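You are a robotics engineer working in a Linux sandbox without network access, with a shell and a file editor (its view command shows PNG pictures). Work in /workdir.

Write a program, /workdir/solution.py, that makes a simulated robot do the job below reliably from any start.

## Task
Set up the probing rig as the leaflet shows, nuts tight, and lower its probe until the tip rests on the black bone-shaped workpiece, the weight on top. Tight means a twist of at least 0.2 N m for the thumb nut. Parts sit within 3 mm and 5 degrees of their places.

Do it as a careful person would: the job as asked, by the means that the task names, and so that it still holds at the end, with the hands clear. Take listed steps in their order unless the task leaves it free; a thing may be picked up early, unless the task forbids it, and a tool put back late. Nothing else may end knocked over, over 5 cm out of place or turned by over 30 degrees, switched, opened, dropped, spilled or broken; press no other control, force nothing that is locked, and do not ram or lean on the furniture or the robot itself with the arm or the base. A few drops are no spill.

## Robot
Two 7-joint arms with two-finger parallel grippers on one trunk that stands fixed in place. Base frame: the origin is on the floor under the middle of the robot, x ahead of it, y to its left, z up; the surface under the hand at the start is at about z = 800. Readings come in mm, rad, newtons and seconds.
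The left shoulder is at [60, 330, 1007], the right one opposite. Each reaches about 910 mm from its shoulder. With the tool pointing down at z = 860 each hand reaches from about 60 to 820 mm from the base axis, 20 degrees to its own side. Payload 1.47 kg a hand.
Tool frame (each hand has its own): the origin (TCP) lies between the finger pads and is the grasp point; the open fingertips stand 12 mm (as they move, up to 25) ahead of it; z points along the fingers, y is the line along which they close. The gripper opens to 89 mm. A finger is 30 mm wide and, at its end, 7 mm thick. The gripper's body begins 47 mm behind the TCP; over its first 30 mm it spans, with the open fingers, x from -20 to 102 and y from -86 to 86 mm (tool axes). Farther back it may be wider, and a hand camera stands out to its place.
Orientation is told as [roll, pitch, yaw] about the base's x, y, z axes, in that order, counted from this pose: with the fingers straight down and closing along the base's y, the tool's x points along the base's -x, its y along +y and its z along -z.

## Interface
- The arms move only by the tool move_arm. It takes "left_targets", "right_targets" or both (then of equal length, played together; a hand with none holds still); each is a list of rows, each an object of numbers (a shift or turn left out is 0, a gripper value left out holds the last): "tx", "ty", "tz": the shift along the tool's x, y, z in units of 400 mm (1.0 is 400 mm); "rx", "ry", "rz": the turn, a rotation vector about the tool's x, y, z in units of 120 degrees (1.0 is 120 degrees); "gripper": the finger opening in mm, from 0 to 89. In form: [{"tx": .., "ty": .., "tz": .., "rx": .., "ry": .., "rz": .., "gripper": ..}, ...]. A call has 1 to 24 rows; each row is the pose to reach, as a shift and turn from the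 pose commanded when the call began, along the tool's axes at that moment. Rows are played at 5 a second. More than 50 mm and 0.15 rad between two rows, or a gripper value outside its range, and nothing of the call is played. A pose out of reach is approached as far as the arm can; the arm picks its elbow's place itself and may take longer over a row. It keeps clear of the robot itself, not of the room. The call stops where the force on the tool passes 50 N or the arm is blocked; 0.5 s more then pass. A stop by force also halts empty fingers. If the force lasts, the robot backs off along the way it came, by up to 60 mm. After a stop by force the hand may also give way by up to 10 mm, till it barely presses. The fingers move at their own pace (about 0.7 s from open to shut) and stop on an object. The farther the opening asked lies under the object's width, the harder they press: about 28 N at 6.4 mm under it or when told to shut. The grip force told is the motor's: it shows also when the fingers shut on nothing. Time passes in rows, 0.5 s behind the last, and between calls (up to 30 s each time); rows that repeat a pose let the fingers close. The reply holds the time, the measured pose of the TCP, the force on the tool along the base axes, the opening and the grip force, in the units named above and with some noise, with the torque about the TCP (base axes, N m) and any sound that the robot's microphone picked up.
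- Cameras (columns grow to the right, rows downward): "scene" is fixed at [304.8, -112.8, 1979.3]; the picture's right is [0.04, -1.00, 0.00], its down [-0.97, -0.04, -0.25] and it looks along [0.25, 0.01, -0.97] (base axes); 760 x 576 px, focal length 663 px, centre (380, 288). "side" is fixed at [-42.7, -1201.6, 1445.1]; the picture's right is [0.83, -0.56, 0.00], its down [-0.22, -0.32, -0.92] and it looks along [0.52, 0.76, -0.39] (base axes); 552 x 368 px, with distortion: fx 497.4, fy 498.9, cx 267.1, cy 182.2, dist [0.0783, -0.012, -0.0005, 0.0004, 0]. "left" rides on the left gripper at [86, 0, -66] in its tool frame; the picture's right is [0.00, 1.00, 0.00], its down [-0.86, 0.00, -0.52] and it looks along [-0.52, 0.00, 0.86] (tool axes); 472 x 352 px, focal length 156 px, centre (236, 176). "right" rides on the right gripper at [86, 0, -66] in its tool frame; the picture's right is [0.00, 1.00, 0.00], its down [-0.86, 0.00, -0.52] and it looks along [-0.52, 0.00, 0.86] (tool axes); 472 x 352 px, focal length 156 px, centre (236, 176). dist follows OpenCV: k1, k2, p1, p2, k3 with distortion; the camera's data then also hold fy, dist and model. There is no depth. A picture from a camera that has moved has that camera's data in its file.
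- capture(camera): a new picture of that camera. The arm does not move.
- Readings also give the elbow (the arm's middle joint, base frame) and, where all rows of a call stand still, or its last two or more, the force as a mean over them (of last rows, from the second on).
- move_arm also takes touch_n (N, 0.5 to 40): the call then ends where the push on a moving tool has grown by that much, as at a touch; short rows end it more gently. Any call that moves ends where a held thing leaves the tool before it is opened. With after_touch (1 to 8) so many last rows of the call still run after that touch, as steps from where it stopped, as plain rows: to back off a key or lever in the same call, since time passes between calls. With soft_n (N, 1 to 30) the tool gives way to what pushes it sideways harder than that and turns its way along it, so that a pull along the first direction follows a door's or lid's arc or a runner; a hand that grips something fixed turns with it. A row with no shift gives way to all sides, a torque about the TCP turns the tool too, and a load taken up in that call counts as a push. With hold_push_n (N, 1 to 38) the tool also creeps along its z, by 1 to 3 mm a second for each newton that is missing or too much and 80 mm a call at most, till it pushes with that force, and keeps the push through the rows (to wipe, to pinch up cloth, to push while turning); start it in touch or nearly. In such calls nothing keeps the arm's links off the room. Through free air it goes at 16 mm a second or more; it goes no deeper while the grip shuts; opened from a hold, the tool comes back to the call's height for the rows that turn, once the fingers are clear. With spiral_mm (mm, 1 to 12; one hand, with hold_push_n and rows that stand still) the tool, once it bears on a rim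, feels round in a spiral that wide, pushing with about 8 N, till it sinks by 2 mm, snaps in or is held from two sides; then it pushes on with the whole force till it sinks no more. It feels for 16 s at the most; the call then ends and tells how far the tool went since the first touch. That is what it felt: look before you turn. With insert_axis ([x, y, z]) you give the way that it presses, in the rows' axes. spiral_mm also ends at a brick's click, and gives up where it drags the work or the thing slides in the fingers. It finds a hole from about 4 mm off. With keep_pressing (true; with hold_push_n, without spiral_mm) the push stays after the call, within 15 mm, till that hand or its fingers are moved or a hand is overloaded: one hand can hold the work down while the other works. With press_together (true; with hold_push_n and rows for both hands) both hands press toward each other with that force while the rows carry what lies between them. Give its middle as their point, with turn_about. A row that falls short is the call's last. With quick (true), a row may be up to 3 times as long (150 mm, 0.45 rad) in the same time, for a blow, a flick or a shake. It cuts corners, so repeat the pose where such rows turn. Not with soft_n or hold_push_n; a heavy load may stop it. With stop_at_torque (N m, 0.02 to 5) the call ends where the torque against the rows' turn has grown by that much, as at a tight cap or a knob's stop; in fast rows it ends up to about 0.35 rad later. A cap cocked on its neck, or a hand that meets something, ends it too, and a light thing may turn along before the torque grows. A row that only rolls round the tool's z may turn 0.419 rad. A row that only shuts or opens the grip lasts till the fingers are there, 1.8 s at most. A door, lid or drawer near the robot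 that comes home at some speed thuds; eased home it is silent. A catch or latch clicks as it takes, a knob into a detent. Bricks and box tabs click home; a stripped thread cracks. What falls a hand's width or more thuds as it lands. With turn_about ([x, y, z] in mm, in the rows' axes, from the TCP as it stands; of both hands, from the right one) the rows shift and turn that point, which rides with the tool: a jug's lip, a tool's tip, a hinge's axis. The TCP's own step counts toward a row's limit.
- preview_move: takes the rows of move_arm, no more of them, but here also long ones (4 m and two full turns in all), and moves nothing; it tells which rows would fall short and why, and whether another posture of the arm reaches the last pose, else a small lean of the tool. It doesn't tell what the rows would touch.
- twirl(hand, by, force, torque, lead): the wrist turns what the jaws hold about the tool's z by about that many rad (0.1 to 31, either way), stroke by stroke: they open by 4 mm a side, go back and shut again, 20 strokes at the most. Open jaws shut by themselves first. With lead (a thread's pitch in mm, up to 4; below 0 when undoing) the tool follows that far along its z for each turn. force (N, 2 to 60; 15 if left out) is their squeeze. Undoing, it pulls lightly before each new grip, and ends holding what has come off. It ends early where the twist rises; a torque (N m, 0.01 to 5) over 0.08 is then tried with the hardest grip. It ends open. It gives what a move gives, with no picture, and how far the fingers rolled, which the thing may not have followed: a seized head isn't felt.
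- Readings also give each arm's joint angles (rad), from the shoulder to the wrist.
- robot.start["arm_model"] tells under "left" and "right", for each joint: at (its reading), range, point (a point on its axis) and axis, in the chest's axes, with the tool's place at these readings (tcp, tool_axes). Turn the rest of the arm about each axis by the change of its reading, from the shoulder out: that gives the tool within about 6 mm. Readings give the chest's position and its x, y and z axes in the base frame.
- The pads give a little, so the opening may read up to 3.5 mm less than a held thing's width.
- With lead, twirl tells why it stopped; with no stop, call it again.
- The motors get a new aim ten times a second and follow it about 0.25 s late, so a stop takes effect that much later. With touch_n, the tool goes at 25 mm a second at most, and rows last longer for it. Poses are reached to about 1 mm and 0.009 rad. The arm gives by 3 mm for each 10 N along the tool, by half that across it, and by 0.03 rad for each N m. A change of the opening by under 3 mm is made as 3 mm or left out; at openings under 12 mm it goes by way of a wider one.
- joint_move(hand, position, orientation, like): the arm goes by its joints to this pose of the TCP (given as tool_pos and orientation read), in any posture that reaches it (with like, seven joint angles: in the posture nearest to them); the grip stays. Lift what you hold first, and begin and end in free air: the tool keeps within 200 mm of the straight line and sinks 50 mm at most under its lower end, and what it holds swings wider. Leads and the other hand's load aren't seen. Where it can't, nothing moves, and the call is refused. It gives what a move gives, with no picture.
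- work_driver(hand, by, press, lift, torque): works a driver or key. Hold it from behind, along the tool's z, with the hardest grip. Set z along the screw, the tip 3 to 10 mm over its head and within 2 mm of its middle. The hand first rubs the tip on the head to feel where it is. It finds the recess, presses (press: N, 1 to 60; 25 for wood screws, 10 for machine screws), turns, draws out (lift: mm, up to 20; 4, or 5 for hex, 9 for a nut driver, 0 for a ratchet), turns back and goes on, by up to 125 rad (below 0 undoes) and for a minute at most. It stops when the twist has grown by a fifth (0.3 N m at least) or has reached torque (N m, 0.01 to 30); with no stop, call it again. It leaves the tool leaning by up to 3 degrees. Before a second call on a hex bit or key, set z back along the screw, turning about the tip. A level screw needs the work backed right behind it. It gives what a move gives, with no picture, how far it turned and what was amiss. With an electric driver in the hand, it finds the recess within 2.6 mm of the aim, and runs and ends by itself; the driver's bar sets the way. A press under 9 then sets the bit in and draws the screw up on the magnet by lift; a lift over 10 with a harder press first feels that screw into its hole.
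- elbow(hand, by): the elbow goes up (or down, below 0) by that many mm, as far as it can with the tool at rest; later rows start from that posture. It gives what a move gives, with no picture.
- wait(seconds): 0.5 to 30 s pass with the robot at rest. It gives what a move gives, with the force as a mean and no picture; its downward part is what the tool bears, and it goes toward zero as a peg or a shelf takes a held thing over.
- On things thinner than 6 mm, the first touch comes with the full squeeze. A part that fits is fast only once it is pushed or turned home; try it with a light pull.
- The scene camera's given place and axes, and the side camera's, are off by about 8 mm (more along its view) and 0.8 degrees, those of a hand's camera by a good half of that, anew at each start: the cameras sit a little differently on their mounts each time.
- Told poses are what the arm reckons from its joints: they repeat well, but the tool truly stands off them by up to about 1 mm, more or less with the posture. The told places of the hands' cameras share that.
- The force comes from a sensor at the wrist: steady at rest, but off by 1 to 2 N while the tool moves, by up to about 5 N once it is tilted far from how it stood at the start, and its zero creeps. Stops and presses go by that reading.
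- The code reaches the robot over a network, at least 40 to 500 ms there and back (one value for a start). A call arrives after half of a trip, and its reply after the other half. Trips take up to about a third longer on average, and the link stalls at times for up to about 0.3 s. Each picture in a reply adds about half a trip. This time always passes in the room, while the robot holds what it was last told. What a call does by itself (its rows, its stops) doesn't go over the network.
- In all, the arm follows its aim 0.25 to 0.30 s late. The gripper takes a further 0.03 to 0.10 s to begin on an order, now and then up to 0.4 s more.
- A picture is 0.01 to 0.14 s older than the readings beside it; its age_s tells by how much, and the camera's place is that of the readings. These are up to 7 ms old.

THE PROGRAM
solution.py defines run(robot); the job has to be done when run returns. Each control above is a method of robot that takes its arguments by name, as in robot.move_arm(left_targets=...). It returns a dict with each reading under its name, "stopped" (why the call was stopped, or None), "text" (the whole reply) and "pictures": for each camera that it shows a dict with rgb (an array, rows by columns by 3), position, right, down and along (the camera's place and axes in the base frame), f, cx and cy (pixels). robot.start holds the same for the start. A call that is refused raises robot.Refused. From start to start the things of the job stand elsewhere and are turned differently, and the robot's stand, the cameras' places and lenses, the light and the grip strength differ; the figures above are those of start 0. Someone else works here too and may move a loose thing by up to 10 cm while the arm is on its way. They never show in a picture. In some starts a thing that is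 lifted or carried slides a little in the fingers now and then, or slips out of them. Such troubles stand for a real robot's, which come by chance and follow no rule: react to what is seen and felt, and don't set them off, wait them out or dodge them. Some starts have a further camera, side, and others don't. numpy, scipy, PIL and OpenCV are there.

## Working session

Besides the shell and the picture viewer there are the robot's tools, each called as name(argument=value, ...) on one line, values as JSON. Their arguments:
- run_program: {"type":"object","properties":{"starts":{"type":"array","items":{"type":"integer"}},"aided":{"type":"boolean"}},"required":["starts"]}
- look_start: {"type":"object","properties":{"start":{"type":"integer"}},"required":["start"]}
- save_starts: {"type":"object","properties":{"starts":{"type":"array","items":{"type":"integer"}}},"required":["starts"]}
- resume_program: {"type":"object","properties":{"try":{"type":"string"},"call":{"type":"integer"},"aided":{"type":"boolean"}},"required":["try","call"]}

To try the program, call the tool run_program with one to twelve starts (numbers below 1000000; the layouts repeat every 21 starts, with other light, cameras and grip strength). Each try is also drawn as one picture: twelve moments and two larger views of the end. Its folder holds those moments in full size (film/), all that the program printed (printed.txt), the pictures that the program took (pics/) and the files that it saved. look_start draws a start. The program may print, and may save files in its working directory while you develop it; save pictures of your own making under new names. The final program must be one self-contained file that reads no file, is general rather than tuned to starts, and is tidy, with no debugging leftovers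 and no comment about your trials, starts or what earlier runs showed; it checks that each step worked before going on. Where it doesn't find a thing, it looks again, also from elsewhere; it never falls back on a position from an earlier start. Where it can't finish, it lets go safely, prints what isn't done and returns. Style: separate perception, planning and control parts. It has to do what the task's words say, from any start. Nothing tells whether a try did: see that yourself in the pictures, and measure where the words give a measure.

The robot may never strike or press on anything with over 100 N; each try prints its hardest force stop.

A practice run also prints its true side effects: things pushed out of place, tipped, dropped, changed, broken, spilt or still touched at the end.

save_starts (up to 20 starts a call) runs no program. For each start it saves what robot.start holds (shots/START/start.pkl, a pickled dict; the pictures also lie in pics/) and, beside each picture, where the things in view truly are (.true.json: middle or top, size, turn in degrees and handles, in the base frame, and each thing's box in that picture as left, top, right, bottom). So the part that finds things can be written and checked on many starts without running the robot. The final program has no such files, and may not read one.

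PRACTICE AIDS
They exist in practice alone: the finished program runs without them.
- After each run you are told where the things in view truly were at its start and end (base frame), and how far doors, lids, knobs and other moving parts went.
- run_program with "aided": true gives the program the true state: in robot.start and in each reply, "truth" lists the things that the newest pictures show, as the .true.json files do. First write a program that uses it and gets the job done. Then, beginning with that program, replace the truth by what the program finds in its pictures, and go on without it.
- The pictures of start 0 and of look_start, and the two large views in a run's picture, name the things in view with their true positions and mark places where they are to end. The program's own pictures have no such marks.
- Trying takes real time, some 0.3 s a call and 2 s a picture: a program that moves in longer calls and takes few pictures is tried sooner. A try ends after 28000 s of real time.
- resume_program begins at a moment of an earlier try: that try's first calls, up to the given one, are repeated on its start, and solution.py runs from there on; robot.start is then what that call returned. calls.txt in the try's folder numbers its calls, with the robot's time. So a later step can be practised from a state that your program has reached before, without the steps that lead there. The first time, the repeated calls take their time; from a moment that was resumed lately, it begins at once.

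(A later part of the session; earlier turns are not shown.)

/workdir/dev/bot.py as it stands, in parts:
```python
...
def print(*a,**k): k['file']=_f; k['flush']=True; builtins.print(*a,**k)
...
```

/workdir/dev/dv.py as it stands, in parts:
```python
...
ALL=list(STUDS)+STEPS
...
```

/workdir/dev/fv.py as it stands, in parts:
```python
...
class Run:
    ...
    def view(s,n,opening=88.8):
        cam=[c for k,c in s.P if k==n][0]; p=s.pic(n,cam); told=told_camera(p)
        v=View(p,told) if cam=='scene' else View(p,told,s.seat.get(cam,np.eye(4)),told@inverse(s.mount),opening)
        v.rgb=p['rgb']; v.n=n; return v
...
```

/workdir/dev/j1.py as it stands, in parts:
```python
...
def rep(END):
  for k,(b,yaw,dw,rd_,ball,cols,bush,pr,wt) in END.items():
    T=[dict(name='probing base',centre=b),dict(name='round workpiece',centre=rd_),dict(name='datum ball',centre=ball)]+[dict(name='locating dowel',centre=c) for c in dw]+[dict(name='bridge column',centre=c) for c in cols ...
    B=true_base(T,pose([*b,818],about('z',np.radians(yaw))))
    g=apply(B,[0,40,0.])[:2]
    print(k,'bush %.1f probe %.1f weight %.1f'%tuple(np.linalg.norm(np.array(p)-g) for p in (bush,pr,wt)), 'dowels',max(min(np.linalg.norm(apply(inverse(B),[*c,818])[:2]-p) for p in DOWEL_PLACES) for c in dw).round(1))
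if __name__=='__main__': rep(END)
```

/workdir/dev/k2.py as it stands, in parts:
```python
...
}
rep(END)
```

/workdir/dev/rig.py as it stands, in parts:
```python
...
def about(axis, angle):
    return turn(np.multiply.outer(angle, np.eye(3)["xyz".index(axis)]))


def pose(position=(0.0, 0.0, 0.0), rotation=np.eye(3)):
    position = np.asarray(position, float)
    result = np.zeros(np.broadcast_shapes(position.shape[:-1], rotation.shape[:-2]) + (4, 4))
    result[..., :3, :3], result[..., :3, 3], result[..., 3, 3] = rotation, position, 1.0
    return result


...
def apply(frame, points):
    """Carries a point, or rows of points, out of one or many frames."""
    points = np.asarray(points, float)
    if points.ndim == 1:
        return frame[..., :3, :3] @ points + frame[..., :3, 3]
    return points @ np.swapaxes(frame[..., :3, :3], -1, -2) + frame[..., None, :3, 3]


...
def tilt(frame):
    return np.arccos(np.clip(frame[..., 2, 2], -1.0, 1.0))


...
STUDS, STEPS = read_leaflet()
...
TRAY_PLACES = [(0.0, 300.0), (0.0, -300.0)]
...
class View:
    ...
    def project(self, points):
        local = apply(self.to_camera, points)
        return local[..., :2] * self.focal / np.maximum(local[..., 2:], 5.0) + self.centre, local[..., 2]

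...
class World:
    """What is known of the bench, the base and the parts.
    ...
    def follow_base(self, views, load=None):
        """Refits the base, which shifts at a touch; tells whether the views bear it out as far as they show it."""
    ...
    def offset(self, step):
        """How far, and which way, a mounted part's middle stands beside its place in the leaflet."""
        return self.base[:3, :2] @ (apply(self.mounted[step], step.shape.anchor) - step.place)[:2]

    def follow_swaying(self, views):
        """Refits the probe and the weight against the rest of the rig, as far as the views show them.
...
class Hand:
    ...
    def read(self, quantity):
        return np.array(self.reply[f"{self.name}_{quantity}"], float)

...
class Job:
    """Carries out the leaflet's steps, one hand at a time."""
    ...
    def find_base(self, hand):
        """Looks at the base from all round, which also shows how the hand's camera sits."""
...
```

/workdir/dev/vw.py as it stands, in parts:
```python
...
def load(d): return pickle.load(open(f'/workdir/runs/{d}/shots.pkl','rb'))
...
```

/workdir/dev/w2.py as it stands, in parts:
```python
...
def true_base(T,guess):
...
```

```bash
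cd /workdir/dev && grep -n "SWAYING_GAP\|RELEASE_GAP *=\|RELEASE_GAP,\|GUIDE_CENTRE *=" ../src/*.py | head; grep -n "^WEIGHT\|^PROBE\|^BUSH" -A4 ../src/b_shapes.py | head -50; grep -n "^STEPS" -A22 ../src/*.py | head -40; cat h3.py | head -40; python3 - <<'X'
import os
for r in ('054_start234','054_start237','054_start241'):
    L=[l.split() for l in open(f'/workdir/runs/{r}/calls.txt')]
    s=''.join({'move_arm':'m','joint_move':'j','wait':'w','capture':'C'}.get(l[3],'?') for l in L)
    print(r,s[-330:])
X
ls ../runs/054_start234/pics | tail -24
```

```text
../src/b_shapes.py:230:STUD_PLACES, GUIDE_CENTRE = [(-100.0, 40.0), (100.0, 40.0)], (*BONE_PLACE, 85.0)
../src/d_planning.py:8:PICK_GAP, RELEASE_GAP, SWAYING_GAP, TIPPING_GAP = 12.0, 9.0, 36.0, 58.0
../src/d_planning.py:443:    gap, rotations = RELEASE_GAP, np.eye(3)[None]
../src/d_planning.py:655:        gap, skews = (RELEASE_GAP, NUT_SKEWS) if step.thread else (SWAYING_GAP, SQUARE)
../src/d_planning.py:730:        return Station(step.shape, self.world.goal(step), self.arms, terrain, step.stroke, RELEASE_GAP,
../src/f_job.py:349:        hand.grip(move.width + SWAYING_GAP)
211:BUSH = Turned("guide bush", [(0, 11, 8.0, RED), (11, 25, 14.0, RED)], bore=5.8)
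212:PROBE = Turned("probe", [(10, 85, 5.0, METAL), (85, 101, 11.0, DARK), (101, 106.3, 21.0, METAL),
213-                         (106.3, 124, 21.0, BLUE), (124, 130, 21.0, METAL), (130, 147, 4.8, METAL)],
214-               ball=(3, 3.0, RED), anchor=115)
215:WEIGHT = Turned("weight", [(0, 14, 24.0, DARK)], bore=5.3)
216-BONE = Flat("bone-shaped workpiece", [blend_outline(BONE_STROKES, 16.0)], 26.0, [((-40, 0), 7.2), ((40, 0), 7.2)],
217-            [(-56, 0), (-40, 16), (-40, -16), (-22, 0), (-8, 0), (8, 0), (24, 0), (40, 11), (40, -11)],
218-            DARK, BONE_GRIPS)
219-BOW = Flat("bowed workpiece", [blend_outline(BOW_STROKES, 14.0)], 26.0, [((-30, 0), 7.2), ((30, 0), 7.2)],
from h2 import *
R,w=prep('039_start199'); w.loose=[]
for st in STEPS[:16]: w.mounted[st]=pose(st.place)
V=R.views(1105,1114,70); w.follow_base(V)
top=Part(WEIGHT,pose(np.subtract(WE.place,PR.place))); ims=[]
for a,b in ((1146,1155),(1170,1183),(1196,1216),(1301,1310),(1427,1436),(1647,1656),(1678,1687)):
    V=R.views(a,b,84); w.mask(V,PR); G=apply(w.base,GUIDE_CENTRE)
    l=np.arange(-.6,.61,.04); P=twisted(w.goal(PR),lattice([0.],[0.],[0,-6,-13.],l,l,[0.]),G)
    sc=score(PROBE,P,V,True)+score(WEIGHT,P@top.pose,V,True); P=P[np.argsort(-sc)[:8]]
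    P,_=climb(PROBE,P,V,np.array([1.5,1.5,1.5,.03,.03,0]))
    f=max((fit(PROBE,p,V,leeway(3,3,.05),extras=[top]) for p in P),key=lambda f:f.support)
    L=inverse(w.base)@f.pose; ax=L[:3,2]; cross=L[:3,3]+ax*(85-L[2,3])/ax[2]
    print(a,'sup %.2f tilt %.1f'%(f.support,np.degrees(tilt(f.pose))),'axis',ax[:2],'tip',L[:3,3]-[0,40,26],'at guide',cross[:2]-[0,40],'sunk %.1f'%((85-L[2,3])/ax[2]-59))
    tell(w,PR,w.find_on_place(PR,V)); w.follow_swaying(V); tell(w,WE,w.find_on_place(WE,V))
    ims.append(zoom(V[-1],[(PROBE,f.pose),(WEIGHT,f.pose@top.pose)],G+[0,0,10],90,400))
sheet(ims[:6],3,'a.png')
054_start234 mmmmmmmmjjjjwCjwCjjjjwCmjjjwCmmmmmmmmmmmjjjjwCjwCjjjjwCmjjjwCmmmmmmmmmmmjjjjwCjwCjjjjwCmjjjwCmmmmmmmmmmmjjjjwCjwCjjjjwCmjjjwCmmmmmmmmmmmjjjjwCjwCjjjjwCmjjjwCmmmmmmmmmmmjjjjwCjwCjjjjwCmjjjwCmmmmmmmmmmmjjjjwCjwCjjjjwCmjjjwCmmmmmmmmmmmjjjjwCjwCjjjjwCmjjjwCmmmmmmmmmmmjjjjwCjwCjjjjwCjjjjwCjjwCjjjjjjwCjjjjwCjjjjjjwCjjwCjjjjjjwCjjjwCjj
054_start237 mmmmmmwCmwCjjjjwCjjjjwCjjjjwCmjjjwCmwCmmmmjjwCmwCmmmmmmwCmwCjjwCjjjjwCjjjjwCmjjwCmmmmmmmmmmmjjwCjjjjwCjjjjwCmjjjwCmmmmmmmmmmmjjjjwCjjjjwCjjjjwCmjjjwCmmmmmmmmmmmjjjjwCjjjjwCjjjjwCmjjjwCmmmmmmmmmmmjjjjwCjjjjwCjjjjwCjjjjwCjwCjjjjwCjwCjjjjjjwCjwCjjjjwCjjjwCjjjmjjwCmmmmmmmmmmmjjwCjjjjwCjjjjwCjjjjwCjwCjjjjwCjwCjjjjjjwCjwCjjjjwCjwCmjjj
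054_start241 mmmmmmmmmmmmmmmmwmmmmmmmmmmmjjmjjwCmwCmmmmjjwCmwCmmmmwCmwCmjwCmwCmmmmjjwCmwCmmmmmmjwCmwCmmmmjjjwCmwCmmmmmmmwCmwCjjjjwCjjjjwCjwCmjjjwCmwCmmmmjjwCmwCmmmmmmwCmwCjjjjwCjjjjwCjwCmjjjjwCmmmmmmmmmmmjjjjwCjjjjwCjwCjjjjwCjjjwCjjjjjjwCjwCjjjwCjjjjwCjjwCjjjjwCjjjmjjwCmmmmmmmmmmmjjjjwCjjjjwCjwCjjjjwCjjjwCjjjjjjwCjwCjjjwCjjjjwCjjwCjjjjwCmjjj
915_left.json
915_left.png
918_left.json
918_left.png
925_left.json
925_left.png
931_left.json
931_left.png
948_left.json
948_left.png
951_left.json
951_left.png
957_left.json
957_left.png
963_left.json
963_left.png
981_left.json
981_left.png
984_left.json
984_left.png
990_left.json
990_left.png
996_left.json
996_left.png
```

```bash
cd /workdir && sed -n 1,380p src/c_perception.py
```

```text
# ======================================================================================================================
# Perception
# ======================================================================================================================

DIRECTIONS = 8

# Seen from the side, the probe's head appears this far beside its true place.
SIDE_VIEW_BIAS = np.array([0.45, 0.0, 0.0])


def told_camera(picture):
    return pose(picture["position"], rotation_from_axes([picture["right"], picture["down"], picture["along"]]))


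class View:
    """A picture with its camera, its edge and colour maps, and the place of the hand that took it."""

    def __init__(self, picture, told, correction=np.eye(4), tool=None, opening=None):
        self.told = told
        self.focal, self.centre = float(picture["f"]), np.array([picture["cx"] - 0.5, picture["cy"] - 0.5])
        self.tool, self.opening = tool, opening
        self.image = cv2.GaussianBlur(np.float32(picture["rgb"]), (0, 0), 0.7)
        self.rows, self.columns = self.image.shape[:2]
        self.correct(correction)
        self._find_tones()
        self._find_edges(np.float32(picture["rgb"]))

    def correct(self, correction):
        """Takes the camera's true seat on its mount into account."""
        self.camera = self.told @ correction
        self.eye = self.camera[:3, 3]
        self.to_camera = inverse(self.camera)
        self.depth = self.hand_depth = np.full((self.rows, self.columns), np.inf, np.float32)
        if self.tool is not None:
            boxes = finger_boxes(self.opening) + housing_boxes(self.opening)[:3]
            for box in boxes:
                self._paint(self.depth, apply(self.tool, lattice(*box)), 0.0)
            self.depth = self.hand_depth = cv2.erode(self.depth, np.ones((3, 3)))

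    def from_tool(self):
        """The same view, told in the frame of the tool that took it."""
        view = copy.copy(self)
        view.camera = inverse(self.tool) @ self.camera
        view.eye, view.to_camera, view.tool = view.camera[:3, 3], inverse(view.camera), np.eye(4)
        return view

    def project(self, points):
        local = apply(self.to_camera, points)
        return local[..., :2] * self.focal / np.maximum(local[..., 2:], 5.0) + self.centre, local[..., 2]

    def hide_behind(self, parts, plates=()):
        """Notes at what depth known parts cover the picture, and blanks out the edges of known plates."""
        self.depth = np.full_like(self.hand_depth, np.inf)
        pieces = [piece for part in parts for piece in part.pieces()]
        pixels, depths = self.project(np.reshape([piece.mean(0) for piece in pieces], (-1, 3)))
        for index in np.argsort(-depths):
            if depths[index] > 20.0 and np.abs(pixels[index] - self.centre).max() < self.columns:
                self._paint(self.depth, pieces[index], depths[index])
        self.depth = np.minimum(cv2.erode(self.depth, np.ones((3, 3))), self.hand_depth)
        blank = np.zeros(self.depth.shape, np.uint8)
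        for plate in plates:
            pixels, depths, _, lengths, _ = outline_in(self, plate.shape, plate.pose[None], True)
            blank.ravel()[self.cells(pixels[0], depths[0])[0][lengths[0] > 0.0]] = 1 + plate.shape.printed
        self.depth[(cv2.dilate(blank, np.ones((3, 3))) > 0) | (cv2.dilate(blank, np.ones((5, 5))) > 1)] = 0.0

    def cells(self, pixels, depths, slack=6.0):
        """Flat pixel indices of projected points, and whether the points are in plain view."""
        column, row = np.rint(pixels[..., 0]).astype(np.int32), np.rint(pixels[..., 1]).astype(np.int32)
        inside = (column > 1) & (column < self.columns - 2) & (row > 1) & (row < self.rows - 2) & (depths > 20.0)
        index = (row * self.columns + column) * inside
        return index, inside & (self.depth.ravel()[index] > depths + slack)

    def _paint(self, canvas, points, value):
        pixels = np.clip(self.project(points)[0], -3000, 3000)
        cv2.fillConvexPoly(canvas, cv2.convexHull(np.int32(np.rint(pixels))), float(value))

    def _find_tones(self):
        colours = self.image[self.hand_depth > 0][::7]
        light = colours.sum(1)
        table = np.median(colours[(light >= np.percentile(light, 65)) & (light <= np.percentile(light, 92))], 0)
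        table = np.maximum(table, table[0] * np.array([1.0, 0.8, 0.65]))
        red, green, blue = np.moveaxis((self.image + 6.0) / (table + 6.0), -1, 0)
        is_red = (red > 1.55 * green) & (red > 1.4 * blue) & (red > 0.22)
        is_brass = (blue < 0.62 * green) & (green > 0.62 * red) & (red > 0.2)
        is_blue = (blue > 1.75 * red) & (blue > 0.25)
        plain = ~(is_red | is_brass | is_blue)
        is_metal, is_dark = plain & (green > 0.14), plain & (green < 0.52)
        self.tones = np.stack([is_metal, is_dark, is_red, is_brass, is_blue]).reshape(5, -1)

    def _find_edges(self, raw):
        smooth = cv2.GaussianBlur(raw, (0, 0), 1.0)
        crisp = smooth - 0.6 * cv2.GaussianBlur(raw, (0, 0), 3.0)
        dx, dy = (cv2.Sobel(crisp, cv2.CV_32F, *order, scale=1 / 8) for order in ((1, 0), (0, 1)))
        xx, yy, xy = (dx * dx).mean(2), (dy * dy).mean(2), (dx * dy).mean(2)
        steepness = np.sqrt(np.hypot(xx - yy, 2 * xy))
        angle = 0.5 * np.arctan2(2 * xy, xx - yy)
        self.noise = max(0.3, float(np.percentile(steepness[self.hand_depth > 0], 45)))
        column, row = np.meshgrid(np.arange(self.columns, dtype=np.float32), np.arange(self.rows, dtype=np.float32))
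        crest = np.ones(steepness.shape, bool)
        for side in (-1.0, 1.0):
            crest &= steepness >= cv2.remap(steepness, column + side * np.cos(angle), row + side * np.sin(angle),
                                            cv2.INTER_LINEAR)
        floor = 2.6 * self.noise + 0.2 * cv2.dilate(steepness, np.ones((7, 7)))
        strength = crest * steepness ** 3 / (steepness ** 3 + floor ** 3)
        narrow, wide = [], []
        for k in range(DIRECTIONS):
            aligned = np.float32(strength * np.maximum(np.cos(2 * (angle - k * np.pi / DIRECTIONS)), 0.0) ** 2)
            narrow.append(cv2.GaussianBlur(cv2.dilate(aligned, np.ones((3, 3))) * 0.7 + aligned * 0.3, (0, 0), 0.5))
            spread = cv2.GaussianBlur(cv2.dilate(aligned, np.ones((3, 3))), (0, 0), 1.3)
            wide.append(np.clip(1.3 * (spread - 0.6 * cv2.blur(spread, (17, 17))), 0.0, 1.0))
        blanks = [np.uint8(~cue).reshape(crest.shape) for cue in (strength > 0.35, *self.tones[1:])]
        self.distances = [cv2.distanceTransform(blank, cv2.DIST_L1, 3, dstType=cv2.CV_8U).ravel() for blank in blanks]
        self.edges = {False: np.uint8(np.array(narrow) * 255).ravel(), True: np.uint8(np.array(wide) * 255).ravel()}


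def outline_in(view, shape, poses, fine):
    """A shape's marks in a view: pixels, depths, unit normals and lengths in pixels, with the marks themselves."""
    relative = np.float32(view.to_camera @ poses)
    eyes = -np.einsum("nji,nj->ni", relative[:, :3, :3], relative[:, :3, 3])
    marks = shape.marks(eyes, fine)
    spin = np.swapaxes(relative[:, :3, :3], 1, 2)
    points, tangents = marks.points @ spin + relative[:, None, :3, 3], marks.tangents @ spin
    depths = np.maximum(points[..., 2], 5.0)
    rays = points[..., :2] / depths[..., None]
    run = tangents[..., :2] - rays * tangents[..., 2:]
    stretch = np.sqrt(run[..., 0] ** 2 + run[..., 1] ** 2) + 1e-6
    normals = np.stack([-run[..., 1], run[..., 0]], -1) / stretch[..., None]
    lengths = marks.lengths * stretch * view.focal / depths
    return rays * view.focal + np.float32(view.centre), depths, normals, lengths, marks


def score(shape, poses, views, wide=False):
    """How well the views bear out each pose, from 0 to 1: edges where they belong, and the right colours."""
    found, sought, right_colour, coloured = np.zeros((4, len(poses)), np.float32)
    centres = apply(poses, shape.anchor)
    for view in views:
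        pixels, depths = view.project(centres)
        margin = shape.size * view.focal / np.maximum(depths, 20.0)
        near = (depths > 20.0) & np.all(np.abs(pixels - view.centre) < view.centre + margin[:, None], axis=1)
        if view.tool is not None:
            near &= np.linalg.norm(centres - view.eye, axis=1) < 330.0 + shape.size
        chosen = np.flatnonzero(near)
        for batch in np.array_split(chosen, len(chosen) // 1500 + 1) if len(chosen) else ():
            pixels, depths, normals, lengths, marks = outline_in(view, shape, poses[batch], False)
            index, seen = view.cells(pixels, depths)
            direction = np.rint(np.arctan2(normals[..., 1], normals[..., 0]) * (DIRECTIONS / np.pi)).astype(np.int32)
            lengths = lengths * seen
            response = view.edges[wide][(direction % DIRECTIONS) * (view.rows * view.columns) + index]
            found[batch] += np.sum(lengths * response, 1) / 255
            sought[batch] += lengths.sum(1)
            if len(marks.tones):
                index, seen = view.cells(*view.project(apply(poses[batch], marks.spots)))
                weights = marks.spot_weights * seen
                right_colour[batch] += np.sum(weights * view.tones[marks.tones, index], 1)
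                coloured[batch] += weights.sum(1)
    return found / (sought + 40.0) * (0.15 + 0.85 * (right_colour + 1e-3) / (coloured + 1e-3))


def plainness(view, shape, before, after):
    """By how many pixels the visible marks of a shape move, on average, from one pose to another."""
    pixels, _, _, lengths, marks = outline_in(view, shape, before[None], True)
    moved = view.project(apply(after, marks.points[0]))[0]
    return np.average(np.linalg.norm(moved - pixels[0], axis=1), weights=lengths[0] + 1e-6)


def best_apart(shape, poses, scores, count, spacing, angle=0.5):
    """Indices of the best poses that differ from one another."""
    order = np.argsort(-scores)[:6000]
    centres, axes = apply(poses[order], shape.anchor), poses[order, :3, 2 if shape.round else 0]
    alive, kept = np.ones(len(order), bool), []
    while alive.any() and len(kept) < count:
        k = np.argmax(alive)
        kept.append(order[k])
        alive &= (np.linalg.norm(centres - centres[k], axis=1) > spacing) | (axes @ axes[k] < np.cos(angle))
    return np.array(kept, int)


def climb(shape, poses, views, spread, rounds=6, tries=40):
    """Improves each pose by a shrinking random search; `spread` holds the first step sizes along and about x, y, z."""
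    random = np.random.default_rng(0)
    for k in range(rounds):
        steps = random.normal(size=(len(poses), tries, 6)) * spread * 0.72 ** k
        steps[:, 0] = 0.0
        trials = twisted(poses[:, None], steps, apply(poses, shape.anchor)[:, None])
        scores = score(shape, trials.reshape(-1, 4, 4), views, wide=k < rounds // 2).reshape(len(poses), tries)
        poses = trials[np.arange(len(poses)), scores.argmax(1)]
    return poses, scores.max(1)


def match_edges(view, shape, frame, width, floor):
    """Looks for the edge (or printed line) next to each visible mark.

    Gives the marks' places, how far their pictures move along the normal for a shift of one mm, the offsets to the
    edges in pixels, the edges' strengths from 0 to 1, and the marks' lengths in pixels."""
    pixels, depths, normals, lengths, marks = outline_in(view, shape, frame[None], True)
    points = apply(frame, marks.points[0])
    keep = view.cells(pixels[0], depths[0], -4.0)[1] & (lengths[0] > 0.05) & (points[:, 2] > floor)
    pixels, depths, normals, lengths = (array[0][keep] for array in (pixels, depths, normals, lengths))
    if len(pixels) < 4:
        return None
    reach = np.ceil(2.5 * width) + 3.0
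    offsets = np.arange(-reach, reach + 0.1, 0.5)
    profile = 0.0
    for aside in (-1.0, 0.0, 1.0):
        path = pixels[:, None] + normals[:, None] * offsets[:, None] + aside * normals[:, None, ::-1] * [-1, 1]
        profile += cv2.remap(view.image, np.float32(path), None, cv2.INTER_LINEAR, borderMode=cv2.BORDER_REPLICATE) / 3
    if shape.printed:
        grey = profile.mean(2)
        signal, offsets = np.maximum(grey[:, 4:-4] - np.maximum(grey[:, :-8], grey[:, 8:]), 0.0) / 4, offsets[4:-4]
        peaks = grey[:, 4:-4]
    else:
        signal, offsets = np.sqrt(np.mean((profile[:, 3:] - profile[:, :-3]) ** 2, 2)) / 1.5, offsets[:-3] + 0.75
        peaks = signal
    floor = 4.5 * view.noise + 0.25 * signal.max(1, keepdims=True)
    strength = (signal ** 3 / (signal ** 3 + floor ** 3))[:, 1:-1]
    before, here, after = peaks[:, :-2], peaks[:, 1:-1], peaks[:, 2:]
    strength *= (here >= before) & (here > after)
    places = offsets[1:-1] + np.clip(0.25 * (before - after) / np.minimum(before + after - 2 * here, -1e-6), -0.3, 0.3)
    choice = np.argmax(strength * np.exp(-0.5 * (places / width) ** 2), 1)
    rows = np.arange(len(pixels))
    slope = np.c_[normals * view.focal, -np.sum(normals * (pixels - view.centre), 1)] / depths[:, None]
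    return points[keep], slope @ view.camera[:3, :3].T, places[rows, choice], strength[rows, choice], lengths


@dataclass
class Fit:
    pose: np.ndarray
    support: float
    seen: float
    information: np.ndarray


def fit(shape, frame, views, spread, widths=(2.5, 2.0, 1.5, 1.2, 1.0, 0.8, 0.8), play=0.6, axes=np.eye(3),
        floor=0.0, extras=()):
    """Draws a pose onto the edges in the views.

    `spread` is how far the pose may be off along and about `axes`, and `play` how far each camera may be off. Edges
    below `floor` are left out; `extras` are parts that are fixed in the same frame."""
    start = frame
    pivot = apply(frame, shape.anchor)
    basis = np.kron(np.eye(2), axes) * spread
    state = np.zeros(6 + 3 * len(views))
    support = seen = 0.0
    for width in widths:
        matrix, vector = np.eye(len(state)), -state.copy()
        support = seen = 0.0
        for (k, view), member in itertools.product(enumerate(views), [Part(shape, np.eye(4)), *extras]):
            own = np.r_[0:6, 6 + 3 * k:9 + 3 * k]
            matched = match_edges(view, member.shape, shifted(frame, play * state[own[6:]]) @ member.pose, width, floor)
            if matched is None:
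                continue
            points, slopes, offsets, strengths, lengths = matched
            jacobian = np.c_[np.c_[slopes, np.cross(points - pivot, slopes)] @ basis, play * slopes]
            weights = strengths * np.minimum(lengths, 4.0) / (1 + (offsets / (0.7 * width)) ** 2) ** 2
            matrix[np.ix_(own, own)] += jacobian.T @ (jacobian * weights[:, None])
            vector[own] += jacobian.T @ (weights * offsets)
            support += np.sum(lengths * strengths * np.exp(-0.5 * (offsets / 0.8) ** 2))
            seen += lengths.sum()
        state += 1.25 * np.linalg.solve(matrix, vector) if width > widths[-1] else np.linalg.solve(matrix, vector)
        frame = twisted(start, basis @ state[:6], pivot)
    covariance = basis @ np.linalg.inv(matrix)[:6, :6] @ basis.T
    return Fit(frame, support / (seen + 30.0), seen, np.linalg.inv(covariance + 1e-10 * np.eye(6)))


def leeway(across, up=1e-3, tilted=1e-5, turned=1e-5):
    """A spread for `fit`."""
    return np.array([across, across, up, tilted, tilted, turned])


def around(frame, pivot, reach, step, angles):
    """Poses shifted over the table and turned about the vertical."""
    shifts = spaced(-reach, reach, step)
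    moves = lattice(shifts, shifts, [0.0], [0.0], [0.0], angles)
    return twisted(frame, moves, apply(frame, pivot))


def find_in_scene(shape, view, places, angles):
    """The best few poses of a large flat thing in the scene camera's picture."""
    poses = pose(places[:, None], about("z", angles)).reshape(-1, 4, 4)
    dark = view.tones[DARK][view.cells(*view.project(apply(poses, shape.spots[::2])))[0]].mean(1)
    poses = poses[dark > 0.6]
    if not len(poses):
        return []
    poses = poses[best_apart(shape, poses, score(shape, poses, [view], wide=True), 8, 25.0, 0.2)]
    poses, scores = climb(shape, poses, [view], np.array([4, 4, 6, 0, 0, 3.0 / shape.size]), rounds=8)
    return [poses[k] for k in np.argsort(-scores)]


def find_print(view, guess, reach, angles):
    """Fits the base's printed pattern in one picture, searching round a guess."""
    poses = around(guess, np.zeros(3), reach, 2.5, angles)
    poses = poses[best_apart(BASE_PRINT, poses, score(BASE_PRINT, poses, [view], wide=True), 4, 6.0, 0.1)]
    poses, scores = climb(BASE_PRINT, poses, [view], np.array([2, 2, 4, 0.01, 0.01, 0.02]), rounds=8, tries=60)
    return fit(BASE_PRINT, poses[scores.argmax()], [view], leeway(9.0, 9.0, 0.03, 0.05), play=0.0)


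def find_plate(shape, views, guess, reach, turned):
    """Fits a tray or board that lies flat near a guess."""
    poses = around(guess, shape.anchor, reach, 4.0, spaced(-turned, turned, 0.025))
    poses = poses[best_apart(shape, poses, score(shape, poses, views, wide=True), 3, 8.0, 0.05)]
    fits = [fit(shape, frame, views, leeway(3.0, turned=0.02)) for frame in poses]
    return max(fits, key=lambda found: found.support)


def calibrate(sightings, base):
    """Finds the base and a hand camera's seat on its mount from (view, fit) pairs made with the camera as told."""
    arm_error = np.diag([0.5] * 3 + [0.002] * 3) ** 2
    whiten = [np.linalg.cholesky(np.linalg.inv(np.linalg.inv(found.information) + arm_error)).T
              for _, found in sightings]

    def unpack(values):
        return pose([values[0], values[1], base[2, 3]], about("z", values[2])), pose(values[3:6], turn(values[6:]))

    def misfit(values):
        frame, seat = unpack(values)
        rows = [values[3:] / ([8.0] * 3 + [0.012] * 3)]
        for (view, found), scale in zip(sightings, whiten):
            expected = view.told @ inverse(view.told @ seat) @ frame
            shift = apply(expected, BASE_PRINT.anchor) - apply(found.pose, BASE_PRINT.anchor)
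            rows.append(scale @ np.r_[shift, turn_vector(expected[:3, :3] @ found.pose[:3, :3].T)])
        return np.concatenate(rows)

    start = np.r_[base[:2, 3], heading(base), np.zeros(6)]
    return unpack(least_squares(misfit, start, loss="soft_l1", f_scale=2.0, x_scale="jac").x)


def resting_poses(shape, places, rotations):
    """The shape in each rotation with its anchor over each place and its lowest point at that place's height."""
    turned = shape.anchor @ np.swapaxes(rotations, 1, 2)
    turned[:, 2] = np.min(rotations[:, 2] @ shape.skin.T, 1)
    return pose(places[:, None] - turned, rotations).reshape(-1, 4, 4)


def likely_places(shape, views, places, height):
    """The places over which most views show the shape's colour or, for bare metal, some edge."""
    points = places + (height if shape.round else shape.height + 3.0) * UP
    hits, looks = np.zeros((2, len(places)))
    for view in views:
        pixels, depths = view.project(points)
        index, seen = view.cells(pixels, depths)
        seen &= np.linalg.norm(points - view.eye, axis=1) < 330.0
        bare = shape.radius * view.focal / np.maximum(depths, 20.0) if shape.cue in (METAL, BLUE) else 0.0
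        hits += seen * (view.distances[shape.cue][index] <= np.maximum(6.0, 1.3 * bare + 1.0))
        looks += seen
    return places[hits > 0.55 * looks + 0.3]


def overlap(first, second):
    """Whether two parts would take up the same room."""
    if np.linalg.norm(first.centre - second.centre) > 2.0 * (first.shape.size + second.shape.size):
        return False
    return any(np.any(one.shape.contains(apply(inverse(one.pose) @ other.pose, other.shape.core)))
               for one, other in ((first, second), (second, first)))


def grounded(shape, poses, ground, sunk=1.0):
    """Which poses rest on or near the ground, with the shape's core no deeper inside it than `sunk`."""
    return ((ground.headroom(apply(poses, shape.core), -3.0) > -sunk)
            & (ground.headroom(apply(poses, shape.skin), 0.0) < 14.0))


def settled(shape, frame, ground):
    """The pose set down on the level surface that it all but stands or lies on, or the pose as it is."""
    slack = 0.09 if shape.size < 30.0 else 0.035
    flat = unit(frame[:3, 2] * [1.0, 1.0, 0.0])
    for axis in (UP, -UP, flat) if shape in (DOWEL, COLUMN, BUSH) else (UP, -UP):
        if frame[:3, 2] @ axis > np.cos(slack):
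            frame = aligned(frame, axis, shape.anchor)
            drop = apply(frame, shape.skin)[:, 2].min() - ground.height(apply(frame, shape.anchor), 1.5)
            if -10.0 < drop < 4.5:
                return raised(frame, -drop)
    skin = apply(frame, shape.skin)
    drop = max(ground.headroom(skin, 0.0), min(ground.headroom(skin, -3.0), 0.0))
    return raised(frame, -drop) if -10.0 < drop < 2.5 else frame


def refit_resting(shape, frame, views, ground, across=1.5):
    """Refits a part that rests on the ground, keeping it there."""
    frame = settled(shape, frame, ground)
    wobble = 1e-3 if tilt(frame) < 1e-3 else 0.5 / shape.size
```

```bash
cd /workdir/dev && cat h2.py | head -30; cat > k3.py <<'X'
from fv import *
from w2 import true_base
import j1,re
END=dict(j1.END)
for f in ('j2.py','k2.py','k4.py'):
    if os.path.exists(f):
        s=open(f).read(); g={}; exec(s[s.index('END={'):s.rindex('rep(END)')],g); END.update(g['END'])
PR,WE=STEPS[-2:]
def truth(k):
    b,yaw,dw,rd_,ball,cols,bush,pr,wt=END[k]
    T=[dict(name='probing base',centre=b),dict(name='round workpiece',centre=rd_),dict(name='datum ball',centre=ball)]+[dict(name='locating dowel',centre=c) for c in dw]+[dict(name='bridge column',centre=c) for c in cols]
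    B=true_base(T,pose([*b,818],about('z',np.radians(yaw))))
    g=apply(B,[0,40,0.])[:2]
    return B,np.array(bush)-g,np.array(pr)-g,np.array(wt)-g
def seats(R):
    f=f'/workdir/dev/sv/seat_{os.path.basename(R.d)}.pkl'
    if os.path.exists(f): R.seat=pickle.load(open(f,'rb')); return
    job=Job.__new__(Job); seq=[(n,c) for n,c in R.P if n>0]; job.world=World(R.view(seq.pop(0)[0]))
    class H:
        def __init__(h,name): h.name=name
        def look_from(h,terrain,target,vantages):
            out=[]
            for n,c in [x for x in seq if x[1]==h.name][:6]:
                v=R.view(n); px,dp=v.project(target)
                if np.abs(px-v.centre-[0,-30]).max()<30: out.append(v)
            return out
    S={}
    for name in ('left','right'):
        h=H(name); job.find_base(h); S[name]=h.seat
    R.seat=S; pickle.dump(S,open(f,'wb'))
def stirs(R):
    L=[l.split() for l in open(R.d+'/calls.txt')]
    s=''.join({'move_arm':'m','joint_move':'j','wait':'w','capture':'C'}.get(l[3],'?') for l in L)
    out=[]
    for m in re.finditer(r'(?<=jwC)m{10,13}((?:j+wC)+)',s):
        out.append([int(L[i][0]) for i in range(*m.span(1)) if s[i]=='C'])
    return out
def world(R,B):
    w=World.__new__(World); w.base=B; w.bench=pose([660,-35,800.]); w.trays=[w.bench@pose([*p,0.]) for p in TRAY_PLACES]
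    w.loose,w.missed,w.decoys,w.unexplored=[],[],[],[]
    w.mounted={st:pose(st.place) for st in ALL}
    return w
def run_of(k): return Run(os.path.basename([d for d in sorted(glob.glob(f'/workdir/runs/*_start{k}')) if os.path.basename(d)[:3] in('048','049','054','055','056','057','058')][0]))
if __name__=='__main__':
  for k in map(int,sys.argv[1:]):
    R=run_of(k); seats(R); B,bu,pr,wt=truth(k); S=stirs(R)
    print(k,'truth bush',bu.round(1),'probe',pr.round(1),'weight',wt.round(1),'stirs',len(S))
    for g in S:
        w=world(R,B); V=[R.view(n,84) for n in g]; w.follow_base(V); w.follow_swaying(V); o=w.offset(WE)
        print('   ',g[0],len(g),''.join(c[0] for n,c in R.P if n in g),o[:2].round(1),np.linalg.norm(o).round(1),'tilt %.1f'%np.degrees(tilt(w.mounted[PR])),flush=True)
X
(python3 k3.py 234 > o1.txt 2>&1 & python3 k3.py 237 > o2.txt 2>&1; wait); cat o1.txt o2.txt
```

```text
from fv import *
def prep(run):
    R=Run(run)
    if not os.path.exists(f'sv/{run}.pkl'):
        w=R.survey()
        pickle.dump((R.seat,R.next,dict(base=w.base,bench=w.bench,trays=list(w.trays),loose=[(p.shape.name,p.pose,p.support,p.examined) for p in w.loose],mounted={ALL.index(s):P for s,P in w.mounted.items()},unexplored=[])),open(f'sv/{run}.pkl','wb'))
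    R.seat,nx,s=pickle.load(open(f'sv/{run}.pkl','rb')); return R,mkworld(s)
PR,WE=STEPS[15],STEPS[16]
def tell(w,st,f):
    real, planned = (apply(one, st.shape.anchor) - apply(w.base, GUIDE_CENTRE) for one in (f.pose, w.goal(st)))
    print(st.shape.name,'sup %.2f seen %d'%(f.support,f.seen),'tilt %.1f lean %.1f'%(np.degrees(tilt(f.pose)),np.degrees(np.arccos(unit(real)[2]))),real,'dr %.1f'%(np.linalg.norm(real)-np.linalg.norm(planned)),w.in_place(st,f.pose))
if __name__=='__main__':
    R,w=prep('039_start199'); w.loose=[]
    for st in STEPS[:16]: w.mounted[st]=pose(st.place)
    V=R.views(1105,1114,70); w.follow_base(V); w.follow_swaying(V); print(w.base[:3,3],np.degrees(tilt(w.mounted[PR])))
    V=R.views(1137,1155,70); w.follow_base(V); f=w.find_on_place(WE,V); tell(w,WE,f); tell(w,PR,w.find_on_place(PR,V))
    sheet([zoom(v,[(WEIGHT,f.pose)],apply(f.pose,WEIGHT.anchor),60,400) for v in V],3,'a.png')
234 truth bush [ 0.9 -0.5] probe [ 0.9 -0.5] weight [ 2.9 -1.5] stirs 9
Traceback (most recent call last):
  File "/workdir/dev/k3.py", line 49, in <module>
    w=world(R,B); V=[R.view(n,84) for n in g]; w.follow_base(V); w.follow_swaying(V); o=w.offset(WE)
                     ~~~~~~^^^^^^
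  File "/workdir/dev/fv.py", line 12, in view
    cam=[c for k,c in s.P if k==n][0]; p=s.pic(n,cam); told=told_camera(p)
        ~~~~~~~~~~~~~~~~~~~~~~~~~~^^^
IndexError: list index out of range
237 truth bush [ 0.1 -0.8] probe [ 0.1 -0.8] weight [ 1.1 -2.8] stirs 5
Traceback (most recent call last):
  File "/workdir/dev/k3.py", line 49, in <module>
    w=world(R,B); V=[R.view(n,84) for n in g]; w.follow_base(V); w.follow_swaying(V); o=w.offset(WE)
                     ~~~~~~^^^^^^
  File "/workdir/dev/fv.py", line 12, in view
    cam=[c for k,c in s.P if k==n][0]; p=s.pic(n,cam); told=told_camera(p)
        ~~~~~~~~~~~~~~~~~~~~~~~~~~^^^
IndexError: list index out of range
```

```bash
cd /workdir/dev && grep capture ../runs/054_start234/calls.txt | tail -3; ls ../runs/054_start234/pics | sort -n | tail -6; head -3 ../runs/054_start234/calls.txt
```

```text
1122 2061.9 s capture
1130 2074.9 s capture
1135 2081.5 s capture
1190_right.json
1190_right.png
1198_right.json
1198_right.png
1203_right.json
1203_right.png
1 3.0 s joint_move
2 5.6 s joint_move
3 8.4 s joint_move
```

```bash
cd /workdir/dev && python3 - <<'X'
s=open('k3.py').read()
s=s.replace("    out=[]\n    for m in re.finditer","    out=[]; N=[n for n,c in R.P if n>0]; assert len(N)==s.count('C'),(len(N),s.count('C'))\n    for m in re.finditer")
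s=s.replace("[int(L[i][0]) for i in","[N[s[:i].count('C')] for i in")
open('k3.py','w').write(s)
X
(python3 k3.py 234 > o1.txt 2>&1 & python3 k3.py 237 > o2.txt 2>&1; wait); cat o1.txt o2.txt
```

```text
234 truth bush [ 0.9 -0.5] probe [ 0.9 -0.5] weight [ 2.9 -1.5] stirs 9
    882 3 lll [-2.6  0.9] 2.8 tilt 1.1
    915 3 lll [ 2.4 -0.3] 2.4 tilt 1.6
    948 3 lll [-3.1  1. ] 3.2 tilt 1.4
    981 3 lll [ 0.2 -2.3] 2.3 tilt 1.1
    1014 3 lll [ 2.7 -1.2] 3.0 tilt 2.0
    1046 3 lll [-2.9  0.7] 3.0 tilt 1.2
    1079 3 lll [-2.1 -1.3] 2.5 tilt 0.9
    1112 3 lll [ 1.4 -1.9] 2.4 tilt 1.3
    1144 11 lllllllrrrr [ 1.9 -1. ] 2.1 tilt 1.3
237 truth bush [ 0.1 -0.8] probe [ 0.1 -0.8] weight [ 1.1 -2.8] stirs 5
    1052 3 rrr [ 1.2 -2.8] 3.0 tilt 1.9
    1088 3 rrr [3.7 0.2] 3.7 tilt 2.1
    1123 3 rrr [ 1.6 -1.8] 2.4 tilt 1.4
    1159 11 rrrrrrrllll [-1.9 -1.7] 2.6 tilt 1.5
    1235 11 rrrrrrrllll [ 0.6 -2.3] 2.4 tilt 1.3
```

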